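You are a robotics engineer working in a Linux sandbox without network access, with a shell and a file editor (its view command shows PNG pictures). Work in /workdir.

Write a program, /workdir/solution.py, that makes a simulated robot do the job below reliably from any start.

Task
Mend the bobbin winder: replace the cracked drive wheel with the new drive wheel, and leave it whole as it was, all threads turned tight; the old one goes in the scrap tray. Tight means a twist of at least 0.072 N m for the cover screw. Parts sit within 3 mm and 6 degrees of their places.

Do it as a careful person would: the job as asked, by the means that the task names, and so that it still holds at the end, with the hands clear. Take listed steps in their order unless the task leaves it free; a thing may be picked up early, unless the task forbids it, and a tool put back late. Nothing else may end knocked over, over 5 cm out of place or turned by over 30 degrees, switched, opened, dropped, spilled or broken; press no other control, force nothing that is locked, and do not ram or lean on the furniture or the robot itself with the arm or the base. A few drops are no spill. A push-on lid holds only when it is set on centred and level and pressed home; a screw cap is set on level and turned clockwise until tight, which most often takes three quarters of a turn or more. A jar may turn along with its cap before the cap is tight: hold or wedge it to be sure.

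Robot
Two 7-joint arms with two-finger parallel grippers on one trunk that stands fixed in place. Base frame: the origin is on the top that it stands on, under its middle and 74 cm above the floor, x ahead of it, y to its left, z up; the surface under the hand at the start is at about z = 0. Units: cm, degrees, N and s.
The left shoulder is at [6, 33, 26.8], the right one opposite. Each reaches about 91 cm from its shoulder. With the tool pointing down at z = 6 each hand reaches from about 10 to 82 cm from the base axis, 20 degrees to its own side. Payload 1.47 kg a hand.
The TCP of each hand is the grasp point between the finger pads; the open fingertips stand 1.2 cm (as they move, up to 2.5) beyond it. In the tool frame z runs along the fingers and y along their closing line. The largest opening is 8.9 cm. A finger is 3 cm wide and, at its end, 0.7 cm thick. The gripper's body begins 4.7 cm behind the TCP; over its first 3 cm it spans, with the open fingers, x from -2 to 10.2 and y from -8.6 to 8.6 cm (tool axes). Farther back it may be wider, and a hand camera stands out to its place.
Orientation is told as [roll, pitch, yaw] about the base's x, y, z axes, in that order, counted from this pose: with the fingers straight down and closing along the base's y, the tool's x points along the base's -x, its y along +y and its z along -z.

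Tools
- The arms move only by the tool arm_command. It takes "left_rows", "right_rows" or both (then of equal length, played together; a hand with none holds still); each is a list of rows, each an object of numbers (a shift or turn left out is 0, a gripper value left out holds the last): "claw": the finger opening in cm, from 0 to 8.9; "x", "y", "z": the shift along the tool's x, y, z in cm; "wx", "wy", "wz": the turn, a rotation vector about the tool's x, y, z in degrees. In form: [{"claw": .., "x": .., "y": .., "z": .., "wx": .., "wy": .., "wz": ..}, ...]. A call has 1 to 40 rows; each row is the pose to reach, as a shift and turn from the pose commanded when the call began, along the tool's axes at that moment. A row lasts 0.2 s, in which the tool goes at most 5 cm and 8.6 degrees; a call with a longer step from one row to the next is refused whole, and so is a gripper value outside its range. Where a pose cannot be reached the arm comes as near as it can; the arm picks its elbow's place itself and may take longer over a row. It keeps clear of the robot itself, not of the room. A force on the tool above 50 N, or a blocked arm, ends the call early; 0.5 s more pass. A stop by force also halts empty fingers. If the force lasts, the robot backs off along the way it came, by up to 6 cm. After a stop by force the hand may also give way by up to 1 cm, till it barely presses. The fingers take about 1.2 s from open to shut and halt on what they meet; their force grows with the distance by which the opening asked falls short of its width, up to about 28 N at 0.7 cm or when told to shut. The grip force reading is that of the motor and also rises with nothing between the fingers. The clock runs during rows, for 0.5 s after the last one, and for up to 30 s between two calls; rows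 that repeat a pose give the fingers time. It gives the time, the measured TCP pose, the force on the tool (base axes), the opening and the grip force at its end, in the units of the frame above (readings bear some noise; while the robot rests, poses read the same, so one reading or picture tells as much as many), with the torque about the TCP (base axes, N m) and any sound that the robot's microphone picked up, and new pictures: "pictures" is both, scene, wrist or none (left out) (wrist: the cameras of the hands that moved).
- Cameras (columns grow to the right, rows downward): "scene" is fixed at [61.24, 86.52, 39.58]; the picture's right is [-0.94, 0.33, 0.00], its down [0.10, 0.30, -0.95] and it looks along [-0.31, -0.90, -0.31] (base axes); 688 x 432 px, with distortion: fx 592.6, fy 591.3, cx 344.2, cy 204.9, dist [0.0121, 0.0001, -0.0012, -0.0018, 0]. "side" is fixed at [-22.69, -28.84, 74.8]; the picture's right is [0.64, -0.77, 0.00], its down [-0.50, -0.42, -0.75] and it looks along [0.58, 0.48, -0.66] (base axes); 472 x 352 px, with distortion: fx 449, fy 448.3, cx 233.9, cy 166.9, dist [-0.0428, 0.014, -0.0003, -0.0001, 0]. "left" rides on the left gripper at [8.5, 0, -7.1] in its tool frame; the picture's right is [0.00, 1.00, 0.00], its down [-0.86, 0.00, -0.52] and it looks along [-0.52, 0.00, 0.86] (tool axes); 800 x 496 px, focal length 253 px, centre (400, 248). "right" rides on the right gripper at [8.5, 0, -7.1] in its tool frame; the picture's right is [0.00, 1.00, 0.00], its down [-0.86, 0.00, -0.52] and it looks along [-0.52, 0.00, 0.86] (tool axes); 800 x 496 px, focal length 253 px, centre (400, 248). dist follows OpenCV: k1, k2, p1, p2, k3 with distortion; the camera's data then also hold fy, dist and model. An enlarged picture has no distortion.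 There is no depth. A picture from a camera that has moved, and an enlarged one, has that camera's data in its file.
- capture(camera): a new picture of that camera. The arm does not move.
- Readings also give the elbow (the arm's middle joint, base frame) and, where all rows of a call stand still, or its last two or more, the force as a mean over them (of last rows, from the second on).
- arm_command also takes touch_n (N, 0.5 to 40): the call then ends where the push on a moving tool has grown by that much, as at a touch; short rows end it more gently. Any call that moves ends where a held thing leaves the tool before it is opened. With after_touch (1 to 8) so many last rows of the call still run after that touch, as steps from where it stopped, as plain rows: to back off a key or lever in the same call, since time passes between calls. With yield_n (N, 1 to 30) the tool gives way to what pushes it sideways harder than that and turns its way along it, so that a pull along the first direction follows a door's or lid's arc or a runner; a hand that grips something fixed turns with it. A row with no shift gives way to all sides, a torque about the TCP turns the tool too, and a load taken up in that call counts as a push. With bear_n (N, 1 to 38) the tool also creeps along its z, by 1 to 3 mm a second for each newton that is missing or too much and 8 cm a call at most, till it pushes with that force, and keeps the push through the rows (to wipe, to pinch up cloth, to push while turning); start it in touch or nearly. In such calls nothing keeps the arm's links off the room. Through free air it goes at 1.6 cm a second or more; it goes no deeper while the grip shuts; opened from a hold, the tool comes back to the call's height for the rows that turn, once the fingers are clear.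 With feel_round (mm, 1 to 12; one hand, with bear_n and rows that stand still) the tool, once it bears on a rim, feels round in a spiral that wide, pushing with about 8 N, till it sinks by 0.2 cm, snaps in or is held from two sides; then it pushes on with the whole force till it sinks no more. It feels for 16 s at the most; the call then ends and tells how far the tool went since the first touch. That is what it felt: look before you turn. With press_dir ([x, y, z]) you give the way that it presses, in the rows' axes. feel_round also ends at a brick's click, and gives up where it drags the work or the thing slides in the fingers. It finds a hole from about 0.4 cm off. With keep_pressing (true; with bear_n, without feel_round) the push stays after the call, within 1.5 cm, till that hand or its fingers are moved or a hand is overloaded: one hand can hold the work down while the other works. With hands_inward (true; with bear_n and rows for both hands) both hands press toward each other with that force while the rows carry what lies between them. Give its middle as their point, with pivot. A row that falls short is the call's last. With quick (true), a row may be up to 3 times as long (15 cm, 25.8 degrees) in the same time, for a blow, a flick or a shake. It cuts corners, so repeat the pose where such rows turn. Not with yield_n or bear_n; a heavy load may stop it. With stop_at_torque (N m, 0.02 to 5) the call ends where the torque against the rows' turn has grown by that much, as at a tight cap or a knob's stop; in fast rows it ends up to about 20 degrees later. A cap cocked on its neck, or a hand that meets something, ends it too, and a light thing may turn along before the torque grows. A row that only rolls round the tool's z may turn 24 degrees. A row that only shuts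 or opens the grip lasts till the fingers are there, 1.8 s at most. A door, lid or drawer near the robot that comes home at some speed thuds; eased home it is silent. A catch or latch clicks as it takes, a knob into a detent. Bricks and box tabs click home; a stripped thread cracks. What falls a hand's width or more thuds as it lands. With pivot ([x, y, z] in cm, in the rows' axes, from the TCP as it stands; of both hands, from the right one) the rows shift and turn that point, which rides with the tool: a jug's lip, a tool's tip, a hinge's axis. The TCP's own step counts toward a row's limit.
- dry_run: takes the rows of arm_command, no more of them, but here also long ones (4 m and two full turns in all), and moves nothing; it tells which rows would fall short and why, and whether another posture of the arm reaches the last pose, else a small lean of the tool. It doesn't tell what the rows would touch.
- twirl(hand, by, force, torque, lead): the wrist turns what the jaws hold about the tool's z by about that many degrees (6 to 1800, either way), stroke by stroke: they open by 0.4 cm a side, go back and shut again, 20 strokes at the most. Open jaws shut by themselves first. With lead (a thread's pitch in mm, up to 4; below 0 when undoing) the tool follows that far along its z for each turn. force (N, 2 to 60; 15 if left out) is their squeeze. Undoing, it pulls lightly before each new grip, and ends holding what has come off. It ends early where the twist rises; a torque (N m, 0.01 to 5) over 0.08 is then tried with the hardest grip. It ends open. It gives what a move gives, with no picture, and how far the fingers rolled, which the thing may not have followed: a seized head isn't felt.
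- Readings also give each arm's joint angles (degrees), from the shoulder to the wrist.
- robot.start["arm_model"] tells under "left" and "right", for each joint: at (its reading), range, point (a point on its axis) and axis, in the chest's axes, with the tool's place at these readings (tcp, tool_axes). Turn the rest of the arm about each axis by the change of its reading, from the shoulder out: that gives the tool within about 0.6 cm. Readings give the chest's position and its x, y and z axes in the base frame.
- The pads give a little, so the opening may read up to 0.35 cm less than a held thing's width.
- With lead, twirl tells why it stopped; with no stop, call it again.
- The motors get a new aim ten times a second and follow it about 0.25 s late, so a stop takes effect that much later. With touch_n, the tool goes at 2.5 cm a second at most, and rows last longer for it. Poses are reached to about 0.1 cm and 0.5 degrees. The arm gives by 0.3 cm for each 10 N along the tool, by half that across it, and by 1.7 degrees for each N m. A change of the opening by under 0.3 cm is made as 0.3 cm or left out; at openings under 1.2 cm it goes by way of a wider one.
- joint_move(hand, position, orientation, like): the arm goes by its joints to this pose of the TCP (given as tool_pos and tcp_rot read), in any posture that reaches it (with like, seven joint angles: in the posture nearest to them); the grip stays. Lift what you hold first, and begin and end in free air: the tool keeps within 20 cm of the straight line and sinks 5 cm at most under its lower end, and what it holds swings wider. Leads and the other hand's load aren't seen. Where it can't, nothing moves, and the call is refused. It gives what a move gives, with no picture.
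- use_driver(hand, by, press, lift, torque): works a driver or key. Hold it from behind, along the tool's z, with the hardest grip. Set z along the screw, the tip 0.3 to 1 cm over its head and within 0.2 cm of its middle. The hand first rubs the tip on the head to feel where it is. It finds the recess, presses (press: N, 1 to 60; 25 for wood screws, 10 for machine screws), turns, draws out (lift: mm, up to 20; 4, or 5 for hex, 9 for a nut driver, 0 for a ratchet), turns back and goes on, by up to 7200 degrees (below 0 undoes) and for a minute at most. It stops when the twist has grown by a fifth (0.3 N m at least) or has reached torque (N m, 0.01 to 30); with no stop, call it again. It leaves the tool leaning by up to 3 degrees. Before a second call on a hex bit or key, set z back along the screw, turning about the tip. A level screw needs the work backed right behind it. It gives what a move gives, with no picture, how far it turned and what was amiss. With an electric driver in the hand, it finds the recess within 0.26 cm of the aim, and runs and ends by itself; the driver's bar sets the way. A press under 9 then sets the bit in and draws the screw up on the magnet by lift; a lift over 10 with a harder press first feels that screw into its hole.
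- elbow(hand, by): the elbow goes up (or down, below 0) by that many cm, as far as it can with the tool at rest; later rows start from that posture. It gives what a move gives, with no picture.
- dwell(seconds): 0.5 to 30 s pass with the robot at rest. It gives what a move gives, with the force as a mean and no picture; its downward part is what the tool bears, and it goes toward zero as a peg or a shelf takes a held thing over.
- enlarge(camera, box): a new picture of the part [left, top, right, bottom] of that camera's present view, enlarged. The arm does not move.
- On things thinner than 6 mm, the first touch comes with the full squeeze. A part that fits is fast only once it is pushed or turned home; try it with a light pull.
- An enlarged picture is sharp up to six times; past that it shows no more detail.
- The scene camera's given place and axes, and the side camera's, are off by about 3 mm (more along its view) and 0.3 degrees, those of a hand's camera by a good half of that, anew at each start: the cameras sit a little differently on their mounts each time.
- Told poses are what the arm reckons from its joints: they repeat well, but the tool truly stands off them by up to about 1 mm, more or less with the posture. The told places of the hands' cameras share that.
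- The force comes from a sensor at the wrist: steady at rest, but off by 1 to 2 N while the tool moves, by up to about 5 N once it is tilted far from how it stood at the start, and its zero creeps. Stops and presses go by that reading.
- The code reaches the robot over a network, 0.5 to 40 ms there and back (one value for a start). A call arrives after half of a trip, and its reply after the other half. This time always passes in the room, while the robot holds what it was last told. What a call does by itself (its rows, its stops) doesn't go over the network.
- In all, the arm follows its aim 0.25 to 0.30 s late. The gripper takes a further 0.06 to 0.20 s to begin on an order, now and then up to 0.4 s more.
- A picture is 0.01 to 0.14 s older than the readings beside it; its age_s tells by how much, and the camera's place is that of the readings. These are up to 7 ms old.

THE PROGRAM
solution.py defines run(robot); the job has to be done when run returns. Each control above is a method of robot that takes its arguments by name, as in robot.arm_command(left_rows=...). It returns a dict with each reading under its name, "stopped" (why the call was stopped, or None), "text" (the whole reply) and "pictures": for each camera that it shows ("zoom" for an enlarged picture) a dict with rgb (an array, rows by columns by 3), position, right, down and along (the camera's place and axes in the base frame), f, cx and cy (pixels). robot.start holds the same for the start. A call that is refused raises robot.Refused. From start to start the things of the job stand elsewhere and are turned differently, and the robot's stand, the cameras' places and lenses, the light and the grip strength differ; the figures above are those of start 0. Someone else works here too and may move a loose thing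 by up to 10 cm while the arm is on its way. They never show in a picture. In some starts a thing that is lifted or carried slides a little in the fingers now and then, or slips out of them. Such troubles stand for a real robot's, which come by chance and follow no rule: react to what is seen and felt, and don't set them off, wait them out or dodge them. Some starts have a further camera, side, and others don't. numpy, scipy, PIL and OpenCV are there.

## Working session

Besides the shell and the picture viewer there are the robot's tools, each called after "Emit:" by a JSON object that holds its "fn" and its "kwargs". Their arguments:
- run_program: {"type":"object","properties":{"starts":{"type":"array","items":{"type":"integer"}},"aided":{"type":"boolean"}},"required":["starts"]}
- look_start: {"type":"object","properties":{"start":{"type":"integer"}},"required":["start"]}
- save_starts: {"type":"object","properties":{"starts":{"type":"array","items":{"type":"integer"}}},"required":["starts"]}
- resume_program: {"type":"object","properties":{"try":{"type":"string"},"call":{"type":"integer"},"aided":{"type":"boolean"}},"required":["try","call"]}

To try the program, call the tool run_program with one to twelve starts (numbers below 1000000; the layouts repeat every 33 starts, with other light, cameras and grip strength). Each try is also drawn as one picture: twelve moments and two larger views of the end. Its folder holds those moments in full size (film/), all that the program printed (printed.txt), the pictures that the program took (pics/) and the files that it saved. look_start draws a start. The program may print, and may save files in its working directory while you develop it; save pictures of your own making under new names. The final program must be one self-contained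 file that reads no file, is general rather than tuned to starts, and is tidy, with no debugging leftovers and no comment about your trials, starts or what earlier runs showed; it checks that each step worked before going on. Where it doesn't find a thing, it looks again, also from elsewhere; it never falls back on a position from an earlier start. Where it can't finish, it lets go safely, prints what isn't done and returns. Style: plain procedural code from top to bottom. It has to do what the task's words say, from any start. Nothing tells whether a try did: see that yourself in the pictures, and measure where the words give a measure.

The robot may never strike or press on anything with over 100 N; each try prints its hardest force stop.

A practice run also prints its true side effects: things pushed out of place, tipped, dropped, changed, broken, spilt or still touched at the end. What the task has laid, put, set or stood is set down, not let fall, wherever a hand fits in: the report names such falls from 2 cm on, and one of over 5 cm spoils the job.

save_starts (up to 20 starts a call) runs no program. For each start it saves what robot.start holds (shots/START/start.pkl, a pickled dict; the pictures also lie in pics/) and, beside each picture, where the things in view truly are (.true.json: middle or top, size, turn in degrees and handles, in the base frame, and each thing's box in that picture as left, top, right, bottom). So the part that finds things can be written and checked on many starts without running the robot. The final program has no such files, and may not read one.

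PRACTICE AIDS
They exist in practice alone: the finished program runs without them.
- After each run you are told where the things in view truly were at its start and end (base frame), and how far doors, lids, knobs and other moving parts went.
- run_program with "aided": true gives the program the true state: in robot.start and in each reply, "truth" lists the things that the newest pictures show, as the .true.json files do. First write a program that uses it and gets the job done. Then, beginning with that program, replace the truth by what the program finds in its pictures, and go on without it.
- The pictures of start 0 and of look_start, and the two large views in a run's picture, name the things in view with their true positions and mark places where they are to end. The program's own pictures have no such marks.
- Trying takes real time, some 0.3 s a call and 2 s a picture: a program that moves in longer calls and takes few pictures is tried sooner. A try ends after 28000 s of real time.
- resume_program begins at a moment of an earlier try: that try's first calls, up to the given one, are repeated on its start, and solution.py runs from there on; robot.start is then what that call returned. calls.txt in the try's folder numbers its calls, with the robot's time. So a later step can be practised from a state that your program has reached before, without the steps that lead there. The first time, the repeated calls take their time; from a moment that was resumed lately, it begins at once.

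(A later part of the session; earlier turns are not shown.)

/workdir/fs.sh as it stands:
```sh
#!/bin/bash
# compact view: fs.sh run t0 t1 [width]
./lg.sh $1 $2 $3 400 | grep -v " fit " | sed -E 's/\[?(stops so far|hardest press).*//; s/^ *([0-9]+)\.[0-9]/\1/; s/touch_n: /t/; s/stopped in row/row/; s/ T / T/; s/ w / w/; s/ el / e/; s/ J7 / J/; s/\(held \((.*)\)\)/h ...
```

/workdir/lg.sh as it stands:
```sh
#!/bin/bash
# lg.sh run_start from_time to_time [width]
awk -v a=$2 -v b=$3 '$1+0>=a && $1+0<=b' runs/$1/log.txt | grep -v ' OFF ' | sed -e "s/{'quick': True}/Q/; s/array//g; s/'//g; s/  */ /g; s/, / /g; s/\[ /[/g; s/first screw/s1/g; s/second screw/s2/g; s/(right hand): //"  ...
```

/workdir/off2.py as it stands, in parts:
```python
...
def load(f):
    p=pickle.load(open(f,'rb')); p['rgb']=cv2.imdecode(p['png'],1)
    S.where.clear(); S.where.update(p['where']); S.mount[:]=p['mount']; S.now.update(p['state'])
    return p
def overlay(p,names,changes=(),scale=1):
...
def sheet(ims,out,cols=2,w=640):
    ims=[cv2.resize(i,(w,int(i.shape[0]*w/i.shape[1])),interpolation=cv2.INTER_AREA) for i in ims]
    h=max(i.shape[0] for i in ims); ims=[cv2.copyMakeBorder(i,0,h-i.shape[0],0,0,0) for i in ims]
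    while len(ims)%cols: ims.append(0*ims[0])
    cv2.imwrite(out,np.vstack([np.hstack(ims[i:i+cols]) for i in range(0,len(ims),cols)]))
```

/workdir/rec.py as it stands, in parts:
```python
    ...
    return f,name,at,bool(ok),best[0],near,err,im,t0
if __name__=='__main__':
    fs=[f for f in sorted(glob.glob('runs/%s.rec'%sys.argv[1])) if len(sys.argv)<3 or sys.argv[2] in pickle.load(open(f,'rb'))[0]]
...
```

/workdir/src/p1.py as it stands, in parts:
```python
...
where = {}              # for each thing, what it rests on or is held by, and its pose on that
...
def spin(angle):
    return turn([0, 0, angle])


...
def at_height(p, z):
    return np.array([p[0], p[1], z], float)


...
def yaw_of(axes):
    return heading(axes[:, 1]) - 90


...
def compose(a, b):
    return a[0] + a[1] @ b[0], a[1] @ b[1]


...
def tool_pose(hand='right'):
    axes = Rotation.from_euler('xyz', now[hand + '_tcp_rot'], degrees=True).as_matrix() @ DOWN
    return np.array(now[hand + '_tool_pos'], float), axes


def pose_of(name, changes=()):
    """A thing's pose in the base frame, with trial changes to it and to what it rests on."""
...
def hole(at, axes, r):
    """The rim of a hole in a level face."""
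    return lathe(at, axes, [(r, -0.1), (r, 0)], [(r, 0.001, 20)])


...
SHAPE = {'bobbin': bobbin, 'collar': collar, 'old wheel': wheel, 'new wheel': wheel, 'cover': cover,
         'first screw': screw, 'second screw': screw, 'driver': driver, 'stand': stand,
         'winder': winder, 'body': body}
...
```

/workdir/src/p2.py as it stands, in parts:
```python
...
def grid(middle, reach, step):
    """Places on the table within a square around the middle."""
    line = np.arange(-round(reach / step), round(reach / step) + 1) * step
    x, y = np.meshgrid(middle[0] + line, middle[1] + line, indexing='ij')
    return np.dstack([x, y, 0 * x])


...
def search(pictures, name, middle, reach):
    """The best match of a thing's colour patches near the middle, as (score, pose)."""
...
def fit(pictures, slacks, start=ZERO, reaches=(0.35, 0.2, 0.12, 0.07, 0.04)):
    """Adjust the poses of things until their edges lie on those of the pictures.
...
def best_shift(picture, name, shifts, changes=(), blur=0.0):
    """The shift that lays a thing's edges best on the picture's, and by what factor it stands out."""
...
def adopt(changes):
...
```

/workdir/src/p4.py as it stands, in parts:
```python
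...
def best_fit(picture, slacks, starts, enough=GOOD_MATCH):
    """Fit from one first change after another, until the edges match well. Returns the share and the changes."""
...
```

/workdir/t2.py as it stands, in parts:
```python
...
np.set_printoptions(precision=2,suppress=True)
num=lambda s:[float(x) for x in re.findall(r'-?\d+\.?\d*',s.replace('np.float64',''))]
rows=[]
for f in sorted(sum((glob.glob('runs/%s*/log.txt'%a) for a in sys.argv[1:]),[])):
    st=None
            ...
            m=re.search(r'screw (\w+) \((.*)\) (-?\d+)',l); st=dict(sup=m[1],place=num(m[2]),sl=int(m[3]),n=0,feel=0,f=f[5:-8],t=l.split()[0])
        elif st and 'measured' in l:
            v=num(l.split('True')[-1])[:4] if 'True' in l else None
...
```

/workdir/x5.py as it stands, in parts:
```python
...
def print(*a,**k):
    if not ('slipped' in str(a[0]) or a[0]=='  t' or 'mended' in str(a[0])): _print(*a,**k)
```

```bash
cd /workdir && sed -i "s/elif st and 'measured' in l:/elif st and '  measured ' in l:/" t2.py && python3 t2.py 080 088 089 090; ./fs.sh 090_start160 206 320 210 | cut -c1-210 | grep -v elbow | head -40
```

```text
135 with feel 40
080_start138 448.1 cover 13 1 0.07 0.04 0.06 after 0.06 0.96 0.96 14 -0.05
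080_start145 464.8 cover 16 1 0.01 0.07 0.07 after 0.1 0.92 0.92 14 -0.1
080_start148 408.7 cover 13 1 0.07 0.1 0.05 after 0.18 0.96 0.96 13 0.0
080_start153 526.8 cover 9 1 0.09 0.03 0.06 after 0.08 0.88 0.88 14 -0.03
080_start155 413.1 cover 13 1 0.08 0.08 0.01 after 0.13 0.9 0.9 12 -0.08
080_start155 439.4 cover 13 1 0.11 0.17 0.06 after 0.08 0.87 0.87 12 0.05
080_start156 456.6 cover 14 1 0.17 0.17 0.01 after 0.06 0.93 0.93 14 0.0
080_start157 191.7 stand 13 1 0.1 0.07 0.06 after 0.18 0.88 0.88 11 0.04
080_start157 427.2 cover 13 1 0.02 0.04 0.05 after 0.03 0.89 0.89 14 0.0
080_start158 470.9 cover 11 1 0.13 0.12 0.01 after 0.32 0.93 0.93 13 -0.02
088_start139 457.4 cover 11 1 0.02 0.06 0.06 after 0.44 0.76 0.89 10 -0.16
088_start140 431.7 cover 13 1 0.11 0.07 0.04 after 0.05 1.0 1.0 14 -0.06
088_start140 456.9 cover 11 1 0.08 0.03 0.06 after 0.11 0.97 0.97 14 -0.07
088_start144 301.4 stand 13 1 0.05 0.05 0.01 after 0.33 0.96 0.96 13 -0.09
088_start144 442.9 cover 14 1 0.05 0.07 0.09 after 0.09 0.93 0.93 14 0.0
088_start146 434.2 cover 14 1 0.03 0.02 0.05 after 0.09 0.91 0.91 12 -0.04
088_start146 459.3 cover 14 3 0.14 0.1 0.04 after 0.78 0.62 0.78 78 -0.93
088_start146 567.0 cover -78 1 0.21 0.21 0.02 after 0.14 0.84 0.84 -75 0.03
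088_start146 633.2 cover 13 1 0.06 0.05 0.02 after 0.16 0.96 0.96 14 -0.05
088_start149 439.4 cover 13 1 0.11 0.11 0.04 after 0.21 0.96 0.96 13 0.06
088_start154 479.1 cover 12 1 0.07 0.01 0.06 after 0.19 1.0 1.0 13 -0.02
088_start175 439.4 cover 14 1 0.06 0.04 0.05 after 0.2 0.89 0.89 13 -0.06
088_start175 465.3 cover 12 1 0.06 0.11 0.15 after 0.19 0.94 0.94 14 0.04
090_start159 421.9 cover 14 1 0.04 0.03 0.04 after 0.06 0.9 0.9 13 0.04
090_start160 206.6 stand 13 3 0.07 0.07 0.09 after 1.37 0.88 0.88 13 -0.22
090_start160 268.6 stand 13 3 0.06 0.03 0.04 after 0.83 0.87 0.87 12 -0.06
090_start160 531.2 cover 12 1 0.12 0.12 0.04 after 0.1 0.92 0.92 13 -0.04
090_start160 557.1 cover 13 1 0.14 0.19 0.07 after 0.12 0.93 0.93 13 -0.06
090_start161 199.2 stand 13 1 0.04 0.09 0.07 after 0.17 0.69 0.89 -5 -0.12
090_start161 468.7 cover 14 1 0.07 0.05 0.06 after 0.07 0.92 0.92 12 -0.04
090_start167 437.8 cover 13 1 0.04 0.04 0.02 after 0.25 0.96 0.96 14 -0.11
090_start176 307.9 stand 13 1 0.07 0.09 0.08 after 0.23 0.94 0.94 11 0.04
090_start178 463.1 cover 14 1 0.15 0.17 0.03 after 0.22 0.93 0.93 13 -0.07
090_start179 185.1 stand 13 1 0.03 0.1 0.08 after 0.26 0.93 0.93 14 -0.02
090_start189 346.9 stand 13 1 0.04 0.06 0.03 after 0.2 0.88 0.88 14 -0.08
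090_start189 476.1 cover 13 1 0.08 0.06 0.02 after 0.05 0.96 0.96 13 -0.04
090_start213 465.7 cover 12 1 0.06 0.06 0.07 after 0.26 0.94 0.94 13 -0.07
090_start251 193.2 stand 13 2 0.08 0.12 0.04 after 0.9 0.74 0.87 -3 -0.2
090_start251 600.1 cover 12 1 0.09 0.13 0.04 after 0.18 0.55 0.88 -7 -0.1
090_start251 621.8 cover -7 1 0.12 0.14 0.03 after 0.29 0.62 0.72 -2 -0.46
[0.06 0.09 0.12 0.14 0.22]
[0.05 0.07 0.09 0.12 0.13]
[0.06 0.08 0.1  0.12 0.21]
[0.05 0.08 0.11 0.13 0.16]
[-0.1  -0.08 -0.01  0.05  0.05]
206 #139 r 6 [25.97 -16.66 23.61] [0.2 -13.2 -139.2] F [0.4 -0.1 0.3] T-0.01 w0.91 e55 J0 h[25.82 -16.85 21.64] 
206 #139 > insert s1 stand (-6 0 4.9) 13
208 #142 r 5 Q [27.47 -37.39 13.61] [0.1 -13.3 -138.1] F [0.3 0.0 0.0] T-0.01 w0.91 e52 J-25 h[27.32 -37.58 11.64] 
208 #143 measured stand True [25.8 -44.64 0. ] -88.1 [1.98 8.8] []
209 #145 r 1 Q [26.1 -38.1 9.97] [0.1 -13.3 -138.0] F [-0.3 0.0 0.4] T0.0 w0.91 e52 J-25 h[25.95 -38.29 8. ] 
209 #146 SCREW 16 0.86 0.86 14 [-0.01 -0.01 -0.01] [25.94 -38.28 7.21] 
210 #147 r 1 [25.72 -38.39 8.08] [0.4 -13.8 -138.1] F [0.0 0.2 0.4] T0.0 w0.91 e53 J-24 h[25.55 -38.6  6.12] 
212 #148 r 8 {t4} [25.81 -38.38 7.54] [0.4 -13.7 -138.1] F [0.0 0.0 0.3] T0.0 w0.91 e53 J-24 h[25.64 -38.59 5.58] row 6 TOUCH 
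229 #149 r 4 {bear_n: 9 feel_round: 3} [25.48 -38.46 7.49] [1.0 -13.6 -137.8] F [0.2 0.0 10.2] T0.01 w0.91 e53 J-24 h[25.33 -38.68 5.53] [the right tool went since the first touch: [-0.35 -0.08 -0.03]]
230 #150 r 5 {t4} [25.39 -38.46 7.5] [1.0 -13.7 -137.9] F [0.5 -0.3 0.6] T-0.02 w0.91 e53 J-24 h[25.24 -38.68 5.54] row 2 TOUCH 
247 #151 r 4 {bear_n: 9 feel_round: 3} [25.09 -38.47 7.41] [1.0 -13.5 -138.4] F [1.3 -2.9 8.9] T0.0 w0.88 e53 J-25 h[24.94 -38.69 5.45] [the right tool went since the first touch: [-0.27 -0.01 -0.09]]
247 #152 r 5 {t4} [24.95 -38.4 7.4] [1.0 -13.5 -138.4] F [0.0 -0.3 0.0] T0.0 w0.88 e53 J-25 h[24.8  -38.62 5.44] row 2 TOUCH 
265 #153 r 4 {bear_n: 9 feel_round: 3} [24.57 -38.41 7.33] [0.8 -13.7 -139.1] F [0.6 -3.5 9.9] T0.0 w0.88 e53 J-25 h[24.41 -38.62 5.37] [the right tool went since the first touch: [-0.32 0.01 -0.06]]
265 #154 SCREW 17 0.88 0.88 13 [-0.22 -0.02 -0.01] [24.24 -38.77 4.64] 
265 #154 MISHAP <run_path>.Mishap: the s1 does not go into its hole
265 #156 truth []
267 #157 r 2 {t10} [24.3 -38.29 12.02] [0.4 -13.8 -138.1] F [0.5 -0.6 -0.3] T-0.02 w0.88 e50 J-28 h[23.96 -38.62 10.13] 
268 #158 > insert s1 stand (-6 0 4.9) 13
269 #162 r 1 Q [26.72 -36.95 13.61] [-0.5 -12.9 -118.0] F [0.3 -0.1 -0.3] T-0.01 w0.88 e51 J-45 h[26.5  -37.34 11.71] 
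269 #163 measured stand True [25.86 -44.61 -0. ] -88.1 [1.95 8.8] []
271 #165 r 1 Q [26.25 -37.87 9.94] [-0.5 -13.0 -118.2] F [0.1 -0.3 -0.1] T-0.01 w0.88 e52 J-45 h[26.03 -38.26 8.04] 
271 #166 SCREW 19 0.86 0.86 13 [0.01 -0. -0. ] [26.01 -38.25 7.24] 
273 #167 r 1 [25.79 -38.26 8.11] [0.7 -12.5 -117.9] F [0.0 -0.1 0.5] T0.0 w0.88 e52 J-45 h[25.61 -38.65 6.21] 
274 #168 r 9 {t4} [25.83 -38.25 7.35] [0.7 -12.5 -117.9] F [0.2 0.0 0.6] T-0.01 w0.88 e53 J-44 h[25.65 -38.64 5.45] row 6 TOUCH 
291 #169 r 4 {bear_n: 9 feel_round: 3} [26.15 -38.44 7.33] [0.9 -12.4 -118.3] F [1.4 1.5 6.2] T-0.03 w0.88 e53 J-44 h[25.98 -38.83 5.43] [the right tool went since the first touch: [0.24 -0.18 -0.02]]
292 #170 r 5 {t4} [26.04 -38.43 7.31] [0.9 -12.4 -118.4] F [0.7 -0.2 0.6] T-0.01 w0.88 e53 J-44 h[25.87 -38.82 5.41] row 2 TOUCH 
309 #171 r 4 {bear_n: 9 feel_round: 3} [26.1 -38.71 7.3] [1.2 -12.5 -118.1] F [2.3 0.4 8.2] T0.0 w0.88 e53 J-45 h[25.94 -39.11 5.4 ] [the right tool went since the first touch: [0.08 -0.28 -0.02]]
310 #172 r 4 {t4} [25.94 -38.68 7.27] [1.2 -12.5 -118.1] F [0.1 -0.1 0.3] T0.01 w0.88 e53 J-45 h[25.78 -39.08 5.37] row 2 TOUCH 
316 #173 r 4 {bear_n: 9 feel_round: 3} [25.58 -38.95 6.8] [0.6 -12.6 -117.9] F [-0.3 -0.8 0.7] T0.0 w0.88 e53 J-46 h[25.4  -39.34 4.9 ] row 4 it sank and bears again or is held from two sides; the commanded pos
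316 #174 SCREW 20 0.87 0.87 12 [-0.06 -0. -0.01] [25.37 -39.39 4.12] 
317 #175 r 1 [25.58 -38.95 6.81] [0.6 -12.6 -117.9] F [0.5 -0.5 0.5] T-0.02 w1.95 e53 J-46 
318 #176 r 2 [26.09 -37.87 11.97] [0.7 -12.5 -118.0] F [0.3 -0.7 -0.3] T-0.03 w1.95 e50 J-47 
318 #177 STEP s2 stow ()
```

```bash
cd /workdir && ls runs/090_start160 | grep -E "^01[5-9]|^02[0-9]" | grep pkl | tr '\n' ' '; grep "measured stand" runs/090_start160/log.txt | cut -c1-100; cat > t1.py <<'E'
from off2 import *
ims=[]
for f in ('090_start160/016','090_start160/017','090_start160/020','090_start160/021','090_start251/016','090_start251/017'):
    p=load(glob.glob(f'runs/{f}*.pkl')[0]); ims.append(overlay(p,['stand','first screw']))
sheet(ims,'/tmp/v.png',2,800)
E
python3 t1.py
```

```text
015_stand.pkl 016_first_screw.pkl 017_first_screw.pkl 018_stand.pkl 019_first_screw.pkl 020_first_screw.pkl 021_first_screw.pkl 022_winder.pkl 023_winder.pkl 024_stand.pkl 025_stand.pkl 026_second_screw.pkl 027_second_screw.pkl 028_second_screw.pkl 029_winder.pkl  208.2 #143   measured stand True [ 25.8  -44.64   0.  ] -88.1 [1.98, 8.8] []
 269.4 #163   measured stand True [ 25.86 -44.61  -0.  ] -88.1 [1.95, 8.8] []
 418.4 #235   measured stand True [ 25.84 -45.19   0.  ] -88.1 [4.9, 1.96] []
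 419.8 #239   measured stand True [ 25.83 -45.21   0.01] -88.0 [4.9, 1.96] []
 522.8 #343   measured stand True [ 25.84 -45.2    0.01] -88.0 [4.9, 4.9] []
 549.4 #369   measured stand True [ 25.81 -45.18   0.01] -88.2 [4.9, 9.24] []
 740.9 #479   measured stand True [ 25.82 -45.21  -0.  ] -88.2 [8.81, 8.8] []
 782.1 #521   measured stand True [ 25.83 -45.19  -0.01] -88.1 [8.81, 8.8] []
```

View /tmp/v.png

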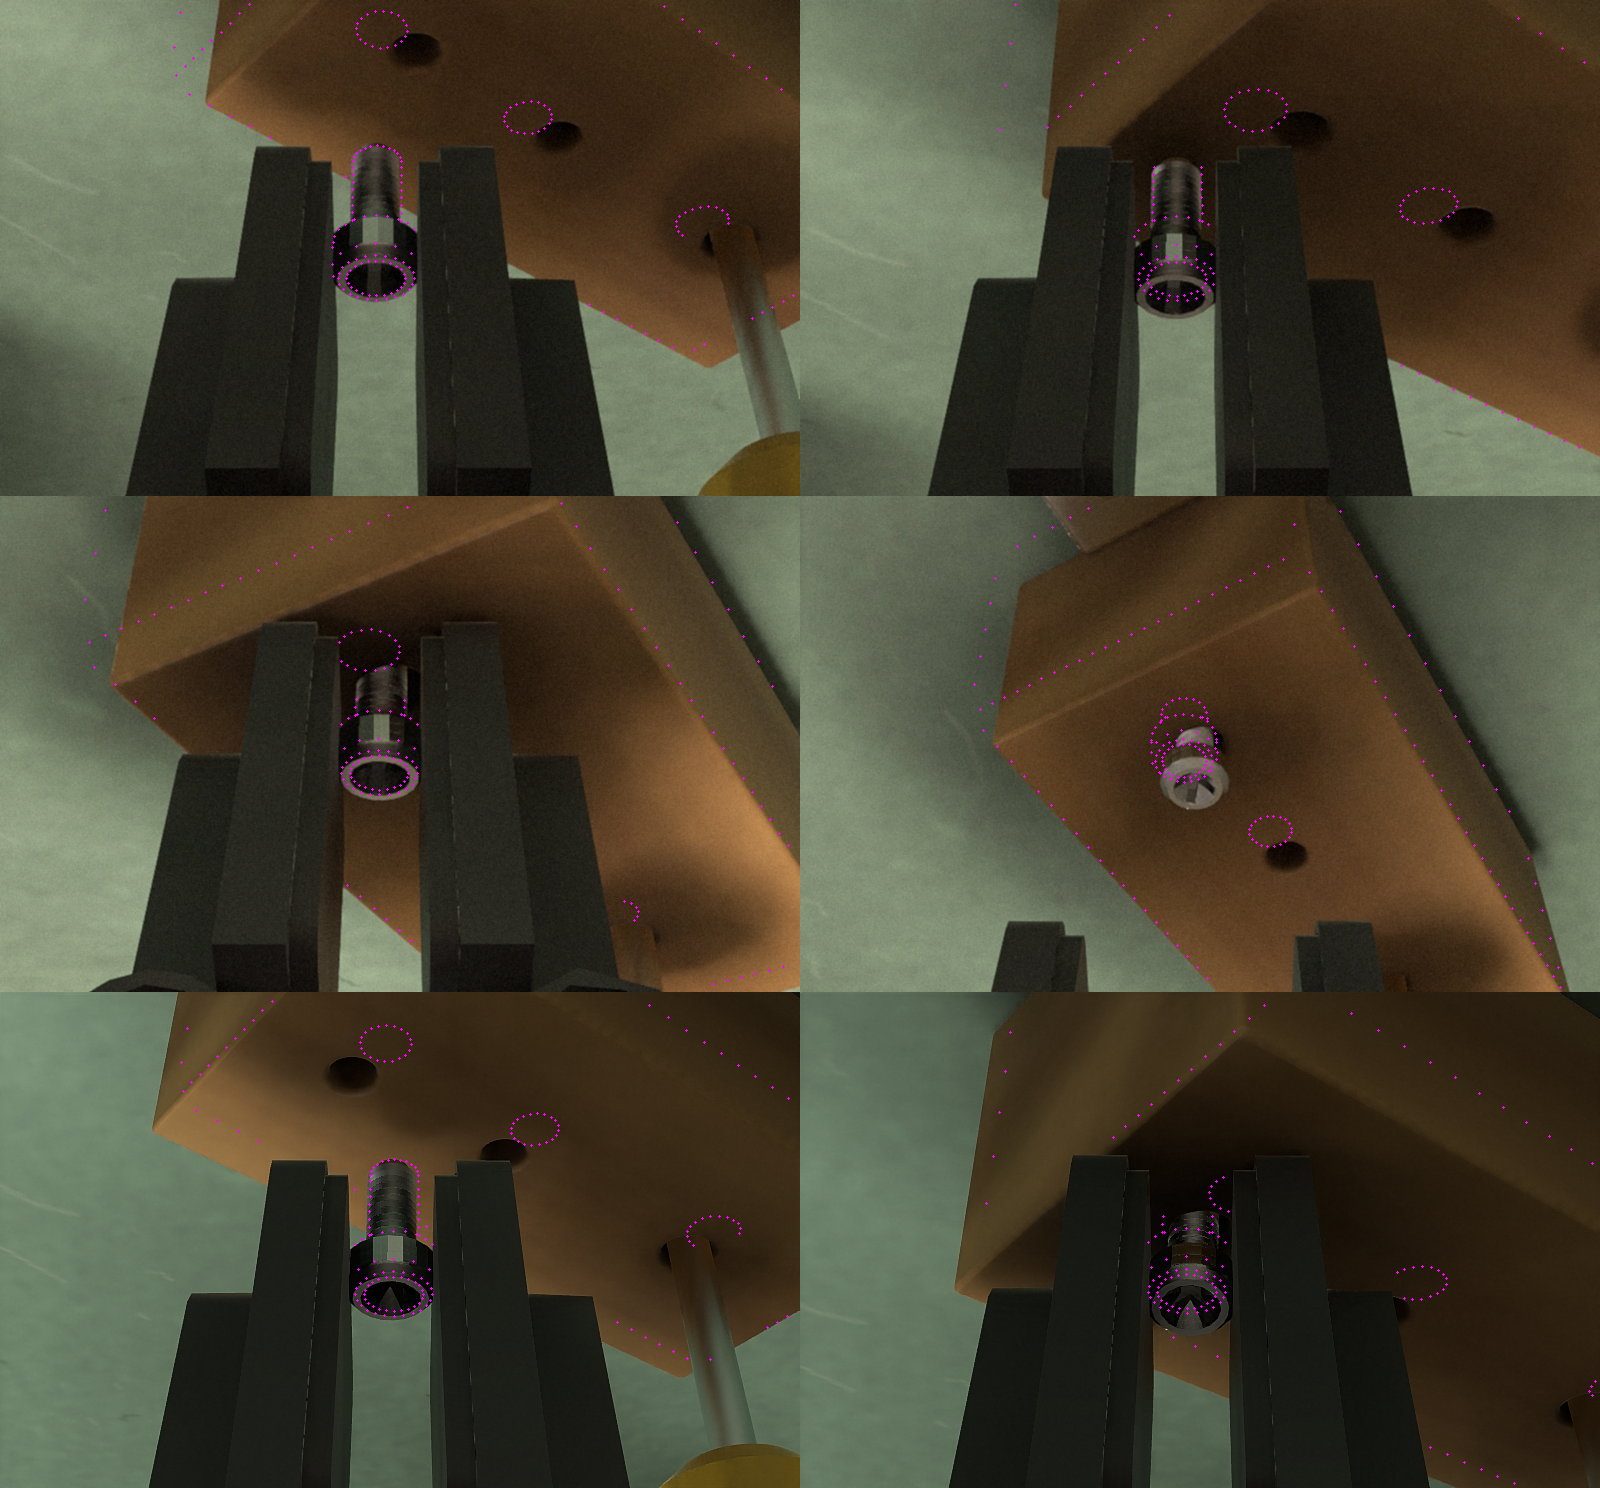

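```bash
cd /workdir && grep -E "fit 01[58]_stand" runs/090_start160/log.txt runs/090_start251/log.txt | grep "'stand'" | cut -c1-220; cat > t3.py <<'E'
import re,glob,sys
from off2 import *
num=lambda s:[float(x) for x in re.findall(r'-?\d+\.?\d*',s.replace('np.float64',''))]
def cases(pats):
  for f in sorted(sum((glob.glob('runs/%s*/log.txt'%a) for a in pats),[])):
    st=None
    for l in open(f):
        if '> insert' in l:
            m=re.search(r'(\w+ screw) (\w+) \((.*)\) (-?\d+)',l); st=dict(name=m[1],sup=m[2],place=num(m[3]),sl=int(m[4]),pics=[],feel=0,f=f[:-8],t=l.split()[0])
        elif st and 'SCREW' in l:
            st['pics'].append(glob.glob(st['f']+'/%03d_*.pkl'%int(l.split('SCREW')[1].split()[0]))[0])
            if len(st['pics'])==2: yield st; st=None
        elif st and 'feel_round' in l: st['feel']+=1
        elif st and len(st['pics'])==1 and "'held'" in l:
            h=np.array(num(l.split("'held'")[1])[:3])
            if 'touch_n' in l: st.setdefault('touch',h)
            elif 'touch' not in st: st['pre']=h
if __name__=='__main__':
  for st in cases(sys.argv[1:]):
    if st['sup']=='collar' or st['sl']<0: continue
    p=load(st['pics'][0]); sup=st['sup']
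    top=S.compose(S.pose_of(sup),(np.array(st['place']),S.LEVEL))[0]
    z=S.pose_of(sup)[0][2]+(2.9 if sup=='cover' else S.STAND_TOP)
    S.SHAPE['hole']=lambda at,axes:[S.hole(at,axes,.311)]
    S.where['hole']='table',S.at_height(top,z+.002),S.LEVEL
    sh,c=S.best_fit(p,{'hole':(.3,.3,0,0,0,0)},S.grid(S.ROUND,.6,.3).reshape(-1,3)[np.argsort(np.linalg.norm(S.grid(S.ROUND,.6,.3).reshape(-1,3),axis=1))],.94)
    R=S.spin(S.yaw_of(S.tool_pose()[1]))
    print(st['f'][5:],st['t'],sup,'feel',st['feel'],round(sh,2),'hole',(c['hole'][:3]@R)[:2],'track',((st['touch']-top)@R)[:2],'sum',((st['touch']-top-c['hole'][:3])@R)[:2],'dz',round(st['touch'][2]-top[2],2))
E
python3 t3.py 080 088 090 > /tmp/ins.txt; grep -v "feel 0" /tmp/ins.txt; grep "feel 0" /tmp/ins.txt | awk 'NR%4==0'
```

```text
runs/090_start160/log.txt: 208.2 #143   fit 015_stand [0. 0. 0.] {'stand': 0.38, 'all': 0.38, 'count': 74.0} ('stand', array([ 0.03,  0.02, -0.  ,  0.  ,  0.  ,  0.31]))
runs/090_start160/log.txt: 208.2 #143   fit 015_stand [0.5 0.  0. ] {'stand': 0.43, 'all': 0.43, 'count': 87.0} ('stand', array([ 0.41,  0.02, -0.  ,  0.  ,  0.  ,  0.06]))
runs/090_start160/log.txt: 208.2 #143   fit 015_stand [-0.5  0.   0. ] {'stand': 0.58, 'all': 0.58, 'count': 112.0} ('stand', array([-0.68,  0.03,  0.  ,  0.  ,  0.  , -0.12]))
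runs/090_start160/log.txt: 208.2 #143   fit 015_stand [0.  0.5 0. ] {'stand': 0.41, 'all': 0.41, 'count': 81.0} ('stand', array([-0.19,  0.58, -0.  ,  0.  , -0.  , -0.42]))
runs/090_start160/log.txt: 208.2 #143   fit 015_stand [ 0.  -0.5  0. ] {'stand': 0.58, 'all': 0.58, 'count': 114.0} ('stand', array([ 0.02, -0.53,  0.  , -0.  , -0.  ,  0.94]))
runs/090_start160/log.txt: 269.4 #163   fit 018_stand [0. 0. 0.] {'stand': 0.66, 'all': 0.66, 'count': 120.0} ('stand', array([ 0.06,  0.03, -0.  , -0.  , -0.  , -0.01]))
runs/090_start251/log.txt: 196.3 #145   fit 015_stand [0. 0. 0.] {'stand': 0.3, 'all': 0.3, 'count': 59.0} ('stand', array([ 0.03, -0.01, -0.  ,  0.  ,  0.  ,  0.45]))
runs/090_start251/log.txt: 196.3 #145   fit 015_stand [0.5 0.  0. ] {'stand': 0.25, 'all': 0.25, 'count': 49.0} ('stand', array([ 0.19,  0.04, -0.  ,  0.  ,  0.  , -0.52]))
runs/090_start251/log.txt: 196.3 #145   fit 015_stand [-0.5  0.   0. ] {'stand': 0.51, 'all': 0.51, 'count': 97.0} ('stand', array([-0.56, -0.07,  0.  ,  0.  ,  0.  ,  2.49]))
runs/090_start251/log.txt: 196.3 #145   fit 015_stand [0.  0.5 0. ] {'stand': 0.51, 'all': 0.51, 'count': 100.0} ('stand', array([-0.07,  0.58,  0.  , -0.  ,  0.  ,  1.19]))
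runs/090_start251/log.txt: 196.3 #145   fit 015_stand [ 0.  -0.5  0. ] {'stand': 0.31, 'all': 0.31, 'count': 60.0} ('stand', array([ 0.09, -0.36,  0.  ,  0.  ,  0.  ,  1.4 ]))
080_start138 448.1 cover feel 1 0.48 hole [ 0.05 -0.03] track [ 0.05 -0.03] sum [0. 0.] dz 0.4
080_start145 464.8 cover feel 1 0.45 hole [0.01 0.02] track [0.   0.01] sum [-0.01 -0.  ] dz 0.38
080_start148 408.7 cover feel 1 0.48 hole [ 0.01 -0.04] track [-0.09  0.01] sum [-0.1   0.06] dz 0.44
080_start153 526.8 cover feel 1 0.48 hole [0.06 0.  ] track [0.   0.03] sum [-0.06  0.03] dz 0.33
080_start155 413.1 cover feel 1 0.5 hole [-0.04 -0.06] track [0.02 0.03] sum [0.07 0.09] dz 0.4
080_start155 439.4 cover feel 1 0.5 hole [ 0.   -0.02] track [-0.1   0.02] sum [-0.11  0.04] dz 0.41
080_start156 456.6 cover feel 1 0.42 hole [0.03 0.01] track [-0.05  0.07] sum [-0.08  0.06] dz 0.43
080_start157 191.7 stand feel 1 0.4 hole [ 0.02 -0.02] track [-0.06 -0.03] sum [-0.09 -0.02] dz 0.63
080_start157 427.2 cover feel 1 0.48 hole [0.02 0.  ] track [-0.03  0.01] sum [-0.05  0.01] dz 0.37
080_start158 470.9 cover feel 1 0.4 hole [ 0.01 -0.04] track [-0.02 -0.02] sum [-0.02  0.02] dz 0.43
088_start139 457.4 cover feel 1 0.48 hole [ 0.04 -0.  ] track [-0.    0.01] sum [-0.04  0.01] dz 0.41
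088_start140 431.7 cover feel 1 0.5 hole [ 0.02 -0.05] track [0.03 0.03] sum [0.01 0.07] dz 0.4
088_start140 456.9 cover feel 1 0.5 hole [0.03 0.  ] track [0.02 0.02] sum [-0.01  0.02] dz 0.41
088_start144 301.4 stand feel 1 0.4 hole [0.07 0.09] track [-0.04  0.03] sum [-0.1  -0.06] dz 0.68
088_start144 442.9 cover feel 1 0.5 hole [ 0.03 -0.03] track [-0.02 -0.02] sum [-0.05  0.01] dz 0.41
088_start146 434.2 cover feel 1 0.4 hole [ 0.11 -0.04] track [-0.01 -0.02] sum [-0.12  0.02] dz 0.41
088_start146 459.3 cover feel 3 0.35 hole [ 0.06 -0.07] track [-0.02 -0.02] sum [-0.08  0.06] dz 0.69
088_start146 633.2 cover feel 1 0.38 hole [0.06 0.01] track [-0.   -0.01] sum [-0.06 -0.02] dz 0.53
088_start149 439.4 cover feel 1 0.42 hole [-0.01 -0.07] track [0.02 0.01] sum [0.02 0.08] dz 0.43
088_start154 479.1 cover feel 1 0.45 hole [ 0.05 -0.04] track [-0.01 -0.04] sum [-0.06  0.  ] dz 0.29
088_start175 439.4 cover feel 1 0.42 hole [-0.01 -0.03] track [0.05 0.01] sum [0.06 0.04] dz 0.25
088_start175 465.3 cover feel 1 0.48 hole [-0.01  0.  ] track [-0.1   0.02] sum [-0.1   0.02] dz 0.43
090_start159 421.9 cover feel 1 0.45 hole [ 0.04 -0.05] track [0.03 0.  ] sum [-0.    0.05] dz 0.45
090_start160 206.6 stand feel 3 0.15 hole [-0.08 -0.  ] track [-0.06 -0.02] sum [ 0.02 -0.01] dz 0.68
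090_start160 268.6 stand feel 3 0.22 hole [-0.04  0.05] track [0.03 0.  ] sum [ 0.07 -0.05] dz 0.55
090_start160 531.2 cover feel 1 0.42 hole [-0.02 -0.05] track [-0.07  0.02] sum [-0.05  0.07] dz 0.41
090_start160 557.1 cover feel 1 0.4 hole [-0.01 -0.03] track [-0.07  0.07] sum [-0.06  0.1 ] dz 0.45
090_start161 199.2 stand feel 1 0.35 hole [-0.03 -0.04] track [-0.08  0.04] sum [-0.05  0.08] dz 0.67
090_start161 468.7 cover feel 1 0.4 hole [ 0.01 -0.04] track [ 0.   -0.03] sum [-0.01  0.01] dz 0.35
090_start167 437.8 cover feel 1 0.48 hole [ 0.03 -0.01] track [-0.03 -0.03] sum [-0.06 -0.03] dz 0.36
090_start176 307.9 stand feel 1 0.45 hole [0.03 0.05] track [-0.02  0.09] sum [-0.05  0.04] dz 0.61
090_start178 463.1 cover feel 1 0.4 hole [0.07 0.01] track [0.07 0.  ] sum [ 0.   -0.01] dz 0.28
090_start179 185.1 stand feel 1 0.45 hole [ 0.08 -0.13] track [-0.06  0.08] sum [-0.14  0.22] dz 0.72
090_start189 346.9 stand feel 1 0.4 hole [-0.01 -0.04] track [-0.06  0.02] sum [-0.05  0.06] dz 0.66
090_start189 476.1 cover feel 1 0.4 hole [-0.    0.01] track [-0.01  0.05] sum [-0.01  0.04] dz 0.41
090_start213 465.7 cover feel 1 0.38 hole [0.02 0.03] track [-0.11 -0.04] sum [-0.13 -0.06] dz 0.43
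090_start251 193.2 stand feel 2 0.1 hole [ 0.06 -0.03] track [-0.09  0.07] sum [-0.15  0.1 ] dz 0.71
090_start251 600.1 cover feel 1 0.45 hole [0.08 0.02] track [-0.04 -0.05] sum [-0.11 -0.07] dz 0.66
080_start141 192.1 stand feel 0 0.3 hole [-0.13 -0.08] track [0.01 0.01] sum [0.14 0.09] dz -0.1
080_start142 227.5 stand feel 0 0.35 hole [-0.1  -0.17] track [-0.02 -0.02] sum [0.08 0.14] dz -0.03
080_start145 444.0 cover feel 0 0.42 hole [-0.05  0.02] track [ 0.01 -0.  ] sum [ 0.06 -0.02] dz 0.01
080_start148 436.1 cover feel 0 0.5 hole [-0.   -0.01] track [0.   0.01] sum [0.   0.02] dz 0.05
080_start155 189.0 stand feel 0 0.42 hole [-0.08 -0.03] track [ 0.02 -0.  ] sum [0.1  0.03] dz -0.07
080_start156 433.7 cover feel 0 0.38 hole [ 0.02 -0.04] track [ 0.01 -0.09] sum [-0.02 -0.05] dz 0.05
080_start158 329.3 stand feel 0 0.4 hole [ 0.01 -0.11] track [0.04 0.02] sum [0.04 0.13] dz 0.06
088_start139 438.3 cover feel 0 0.48 hole [ 0.05 -0.07] track [ 0.05 -0.02] sum [-0.    0.05] dz 0.02
088_start143 297.1 stand feel 0 0.48 hole [0.12 0.02] track [0.08 0.02] sum [-0.05 -0.  ] dz -0.02
088_start146 191.3 stand feel 0 0.42 hole [0.   0.05] track [0.01 0.07] sum [0.01 0.02] dz -0.05
088_start149 467.0 cover feel 0 0.5 hole [-0.   -0.01] track [ 0.   -0.03] sum [ 0.   -0.02] dz 0.24
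088_start150 477.5 cover feel 0 0.48 hole [0.12 0.13] track [0.05 0.03] sum [-0.06 -0.1 ] dz 0.04
088_start169 226.9 stand feel 0 0.48 hole [-0.03  0.  ] track [-0.08  0.04] sum [-0.05  0.04] dz 0.03
088_start175 196.9 stand feel 0 0.5 hole [-0.05 -0.04] track [0.07 0.02] sum [0.12 0.06] dz 0.01
088_start180 506.9 cover feel 0 0.48 hole [0.02 0.02] track [ 0.03 -0.02] sum [ 0.01 -0.04] dz 0.02
090_start159 183.0 stand feel 0 0.42 hole [-0.06 -0.06] track [0.02 0.05] sum [0.08 0.11] dz 0.02
090_start161 320.7 stand feel 0 0.4 hole [-0.04 -0.06] track [-0.1   0.02] sum [-0.06  0.08] dz -0.02
090_start162 563.8 cover feel 0 0.42 hole [0.1  0.04] track [0.01 0.06] sum [-0.09  0.02] dz 0.17
090_start167 466.8 cover feel 0 0.45 hole [0.   0.01] track [ 0.08 -0.01] sum [ 0.07 -0.01] dz 0.01
090_start178 443.9 cover feel 0 0.48 hole [ 0.06 -0.05] track [0.02 0.03] sum [-0.03  0.08] dz -0.0
090_start213 205.1 stand feel 0 0.42 hole [-0.02 -0.02] track [ 0.03 -0.05] sum [ 0.04 -0.03] dz -0.01
090_start218 333.8 stand feel 0 0.28 hole [-0.01 -0.12] track [-0.02  0.01] sum [-0.01  0.13] dz 0.01
090_start251 580.4 cover feel 0 0.45 hole [-0.09  0.02] track [0.05 0.01] sum [ 0.14 -0.01] dz 0.0
```

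```bash
cd /workdir && cp -r src src_090 && cat > t4.py <<'E'
from t3 import *
import multiprocessing as mp
def one(st):
    out=[]
    for pic in st['pics']:
        p=load(pic); name=st['name']; _,at,axes=S.where[name]
        slides = np.array([(x, y, 0) for x in np.arange(-1, 1.01, 0.02) for y in np.arange(-0.1, 0.11, 0.02)])
        r=[]
        for dz in (0.25,0,-.25,-.5):
            S.where[name]='hand',at+(0,0,dz),axes
            sh,_=S.best_shift(p,name,slides@S.tool_pose()[1].T)
            S.where[name]='hand',S.where[name][1]+sh@S.tool_pose()[1],axes
            c,s=S.fit([p],{name:(.1,.1,.04,4,2,0)},S.ZERO,(.1,.07,.04,.03)); r.append(round(float(s['all']),2))
            if dz==0:
                S.adopt(c); c,s=S.fit([p],{name:(.5,.1,.5,4,6,0)},S.ZERO,(.07,.04,.03,.03)); free=(c[name][[0,2,4]],round(float(s['all']),2))
        out.append((r,*free))
    return st['f'][5:],st['t'],st['feel'],*out
with mp.Pool(6) as P:
    for r in P.imap(one,list(cases(['090']))): print(*r)
E
nproc; python3 t4.py | sed 's/array//g'
```

```text
2
090_start159 183.0 0 ([0.82, 0.98, 0.87, 0.49], ([ 0.04, -0.04, -0.13]), 0.96) ([0.87, 0.96, 0.96, 0.72], ([ 0.04, -0.05,  0.25]), 0.94)
090_start159 288.1 0 ([0.74, 0.96, 0.81, 0.6], ([ 0.03, -0.03, -0.11]), 0.96) ([0.94, 0.96, 0.88, 0.78], ([-0.02,  0.02, -0.15]), 0.96)
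090_start159 421.9 1 ([0.71, 0.93, 0.85, 0.61], ([ 0.01, -0.01, -0.02]), 0.93) ([0.91, 0.9, 0.86, 0.67], ([ 0.01, -0.01, -0.01]), 0.93)
090_start159 451.1 0 ([0.83, 0.95, 0.85, 0.6], ([ 0.01, -0.01,  0.04]), 0.94) ([0.87, 0.97, 0.84, 0.61], ([-0.03,  0.03, -0.09]), 0.96)
090_start160 206.6 3 ([0.72, 0.86, 0.81, 0.51], ([ 0.03, -0.03, -0.05]), 0.87) ([0.77, 0.88, 0.98, 0.8], ([ 0.2 , -0.22,  1.17]), 0.98)
090_start160 268.6 3 ([0.77, 0.86, 0.91, 0.63], ([ 0.14, -0.16,  1.17]), 0.91) ([0.77, 0.87, 0.94, 0.95], ([ 0.2 , -0.21,  1.05]), 0.96)
090_start160 415.4 0 ([0.84, 0.96, 0.77, 0.79], ([ 0.03, -0.03, -0.01]), 0.96) ([0.88, 0.94, 0.88, 0.7], ([ 0.01, -0.01, -0.  ]), 0.94)
090_start160 531.2 1 ([0.82, 0.88, 0.64, 0.68], ([-0.03,  0.03,  0.24]), 0.89) ([0.85, 0.92, 0.86, 0.65], ([ 0.02, -0.02, -0.05]), 0.91)
090_start160 557.1 1 ([0.81, 0.95, 0.74, 0.7], ([-0.01,  0.01,  0.17]), 0.95) ([0.86, 0.93, 0.83, 0.68], ([ 0.02, -0.03,  0.32]), 0.92)
090_start161 199.2 1 ([0.82, 0.96, 0.8, 0.51], ([ 0.03, -0.04, -0.13]), 0.95) ([0.77, 0.69, 0.59, 0.57], ([ 0.19, -0.15, -6.48]), 0.95)
090_start161 320.7 0 ([0.73, 0.87, 0.75, 0.63], ([ 0.  , -0.  ,  0.01]), 0.87) ([0.84, 0.87, 0.88, 0.68], ([ 0.03, -0.03,  0.11]), 0.87)
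090_start161 468.7 1 ([0.75, 0.87, 0.86, 0.58], ([ 0.08, -0.09, -0.28]), 0.88) ([0.81, 0.92, 0.93, 0.72], ([ 0.12, -0.13,  0.66]), 0.94)
090_start161 494.8 0 ([0.8, 0.93, 0.74, 0.56], ([ 0.02, -0.02,  0.03]), 0.93) ([0.85, 0.94, 0.85, 0.63], ([ 0.01, -0.01,  0.12]), 0.94)
090_start162 298.8 0 ([0.82, 0.96, 0.87, 0.47], ([ 0.04, -0.04, -0.17]), 0.94) ([0.91, 0.96, 0.89, 0.63], ([ 0.01, -0.02,  0.04]), 0.95)
090_start162 406.4 0 ([0.78, 0.92, 0.9, 0.68], ([ 0.09, -0.1 , -0.55]), 0.91) ([0.88, 0.86, 0.85, 0.72], ([ 0.07, -0.08,  0.21]), 0.86)
090_start162 563.8 0 ([0.79, 0.89, 0.86, 0.6], ([ 0.1 , -0.11, -0.82]), 0.93) ([0.73, 0.91, 0.91, 0.7], ([ 0.14, -0.15,  0.85]), 0.93)
090_start162 582.6 0 ([0.85, 0.97, 0.91, 0.58], ([ 0.04, -0.05, -0.17]), 0.97) ([0.82, 0.96, 0.87, 0.63], ([ 0.01, -0.01,  0.11]), 0.96)
090_start167 197.4 0 ([0.79, 0.95, 0.87, 0.61], ([ 0.01, -0.01, -0.  ]), 0.95) ([0.8, 0.93, 0.93, 0.75], ([ 0.02, -0.02,  0.1 ]), 0.93)
090_start167 306.5 0 ([0.74, 0.9, 0.74, 0.63], ([ 0.03, -0.03, -0.04]), 0.89) ([0.87, 0.9, 0.93, 0.76], ([ 0.02, -0.02,  0.07]), 0.93)
090_start167 437.8 1 ([0.71, 0.74, 0.67, 0.59], ([ 0.01, -0.  ,  0.72]), 0.94) ([0.73, 0.96, 0.8, 0.7], ([ 0.05, -0.05,  0.01]), 0.96)
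090_start167 466.8 0 ([0.86, 0.91, 0.76, 0.61], ([ 0.01, -0.01,  0.05]), 0.91) ([0.88, 0.94, 0.94, 0.72], ([ 0.03, -0.03,  0.23]), 0.96)
090_start176 197.5 0 ([0.8, 0.93, 0.82, 0.61], ([ 0.04, -0.05, -0.21]), 0.94) ([0.88, 0.94, 0.97, 0.73], ([ 0.08, -0.09,  0.53]), 0.96)
090_start176 307.9 1 ([0.75, 0.81, 0.96, 0.74], ([ 0.15, -0.17, -1.07]), 0.95) ([0.68, 0.94, 0.89, 0.87], ([ 0.1 , -0.11,  0.23]), 0.93)
090_start178 212.5 0 ([0.82, 0.86, 0.7, 0.6], ([ 0.  , -0.  ,  0.04]), 0.86) ([0.85, 0.91, 0.89, 0.75], ([ 0.01, -0.01,  0.05]), 0.94)
090_start178 318.3 0 ([0.73, 0.92, 0.76, 0.79], ([ 0.05, -0.05, -0.24]), 0.92) ([0.8, 0.9, 0.91, 0.74], ([ 0.02, -0.03,  0.06]), 0.86)
090_start178 443.9 0 ([0.8, 0.9, 0.8, 0.59], ([-0.01,  0.01,  0.06]), 0.9) ([0.89, 0.97, 0.9, 0.63], ([ 0.04, -0.04,  0.36]), 0.96)
090_start178 463.1 1 ([0.75, 0.92, 0.76, 0.58], ([-0.01,  0.01, -0.14]), 0.95) ([0.81, 0.93, 0.92, 0.75], ([ 0.06, -0.07,  0.3 ]), 0.97)
090_start179 185.1 1 ([0.74, 0.93, 0.9, 0.56], ([ 0.05, -0.06, -0.2 ]), 0.93) ([0.84, 0.93, 0.96, 0.64], ([ 0.06, -0.07,  0.49]), 0.93)
090_start179 296.2 0 ([0.73, 0.96, 0.77, 0.76], ([ 0.03, -0.03, -0.11]), 0.97) ([0.81, 0.97, 0.89, 0.67], ([ 0.02, -0.02,  0.11]), 0.97)
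090_start189 237.8 0 ([0.78, 0.95, 0.74, 0.78], ([ 0.02, -0.02, -0.07]), 0.95) ([0.9, 0.96, 0.88, 0.68], ([ 0.03, -0.03,  0.1 ]), 0.97)
090_start189 346.9 1 ([0.74, 0.84, 0.81, 0.78], ([ 0.07, -0.08, -0.23]), 0.91) ([0.75, 0.88, 0.88, 0.65], ([ 0.1 , -0.11,  0.43]), 0.91)
090_start189 476.1 1 ([0.72, 0.92, 0.84, 0.59], ([ 0.03, -0.04, -0.13]), 0.91) ([0.87, 0.96, 0.96, 0.69], ([ 0.1 , -0.1 ,  0.52]), 0.96)
090_start189 503.3 0 ([0.71, 0.92, 0.85, 0.56], ([ 0.03, -0.03, -0.09]), 0.95) ([0.89, 0.93, 0.77, 0.67], ([-0.04,  0.04, -0.16]), 0.93)
090_start213 205.1 0 ([0.81, 0.93, 0.85, 0.58], ([ 0.02, -0.02, -0.08]), 0.91) ([0.9, 0.96, 0.84, 0.64], ([ 0.01, -0.01,  0.03]), 0.96)
090_start213 313.2 0 ([0.78, 0.93, 0.82, 0.56], ([ 0.02, -0.02, -0.09]), 0.93) ([0.84, 0.93, 0.85, 0.68], ([ 0.01, -0.02,  0.03]), 0.93)
090_start213 443.2 0 ([0.86, 0.78, 0.61, 0.53], ([ 0.03, -0.03,  0.33]), 0.93) ([0.91, 0.96, 0.83, 0.67], ([-0.01,  0.02, -0.13]), 0.96)
090_start213 465.7 1 ([0.83, 0.95, 0.73, 0.59], ([ 0.06, -0.06,  0.18]), 0.96) ([0.86, 0.94, 0.94, 0.76], ([ 0.05, -0.05,  0.26]), 0.97)
090_start218 224.0 0 ([0.76, 0.89, 0.87, 0.59], ([ 0.07, -0.08, -0.25]), 0.9) ([0.88, 0.9, 0.91, 0.77], ([ 0.04, -0.04,  0.17]), 0.89)
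090_start218 333.8 0 ([0.74, 0.96, 0.91, 0.78], ([ 0.07, -0.08, -0.43]), 0.93) ([0.86, 0.93, 0.91, 0.69], ([ 0.07, -0.07,  0.37]), 0.9)
090_start218 476.7 0 ([0.73, 0.95, 0.86, 0.62], ([ 0.05, -0.05, -0.28]), 0.96) ([0.88, 0.94, 0.92, 0.72], ([ 0.03, -0.04,  0.23]), 0.96)
090_start218 496.8 0 ([0.81, 0.92, 0.86, 0.78], ([ 0.05, -0.06,  0.02]), 0.91) ([0.88, 0.94, 0.88, 0.68], ([ 0.01, -0.01,  0.07]), 0.94)
090_start251 193.2 2 ([0.85, 0.96, 0.88, 0.65], ([ 0.02, -0.03, -0.07]), 0.95) ([0.71, 0.74, 0.64, 0.58], ([-0.12,  0.14,  0.27]), 0.79)
090_start251 233.2 0 ([0.78, 0.84, 0.96, 0.73], ([ 0.18, -0.2 ,  1.76]), 0.94) ([0.77, 0.81, 0.92, 0.76], ([ 0.17, -0.18,  1.81]), 0.91)
090_start251 403.3 0 ([0.74, 0.82, 0.94, 0.75], ([ 0.15, -0.14,  0.52]), 0.95) ([0.88, 0.91, 0.94, 0.65], ([ 0.14, -0.13, -1.83]), 0.96)
090_start251 456.5 0 ([0.76, 0.96, 0.87, 0.64], ([ 0.05, -0.06, -0.24]), 0.96) ([0.84, 0.97, 0.89, 0.7], ([ 0.02, -0.03,  0.11]), 0.97)
090_start251 580.4 0 ([0.87, 0.93, 0.86, 0.59], ([ 0.02, -0.02, -0.09]), 0.91) ([0.88, 0.95, 0.97, 0.74], ([ 0.07, -0.08,  0.5 ]), 0.97)
090_start251 600.1 1 ([0.77, 0.95, 0.85, 0.58], ([ 0.05, -0.05, -0.15]), 0.94) ([0.56, 0.55, 0.72, 0.54], ([-0.04,  0.03,  1.99]), 0.53)
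090_start251 621.8 1 ([0.72, 0.8, 0.83, 0.86], ([ 0.17, -0.19, -0.6 ]), 0.83) ([0.66, 0.62, 0.64, 0.78], ([ 0.22, -0.24,  2.32]), 0.71)
```

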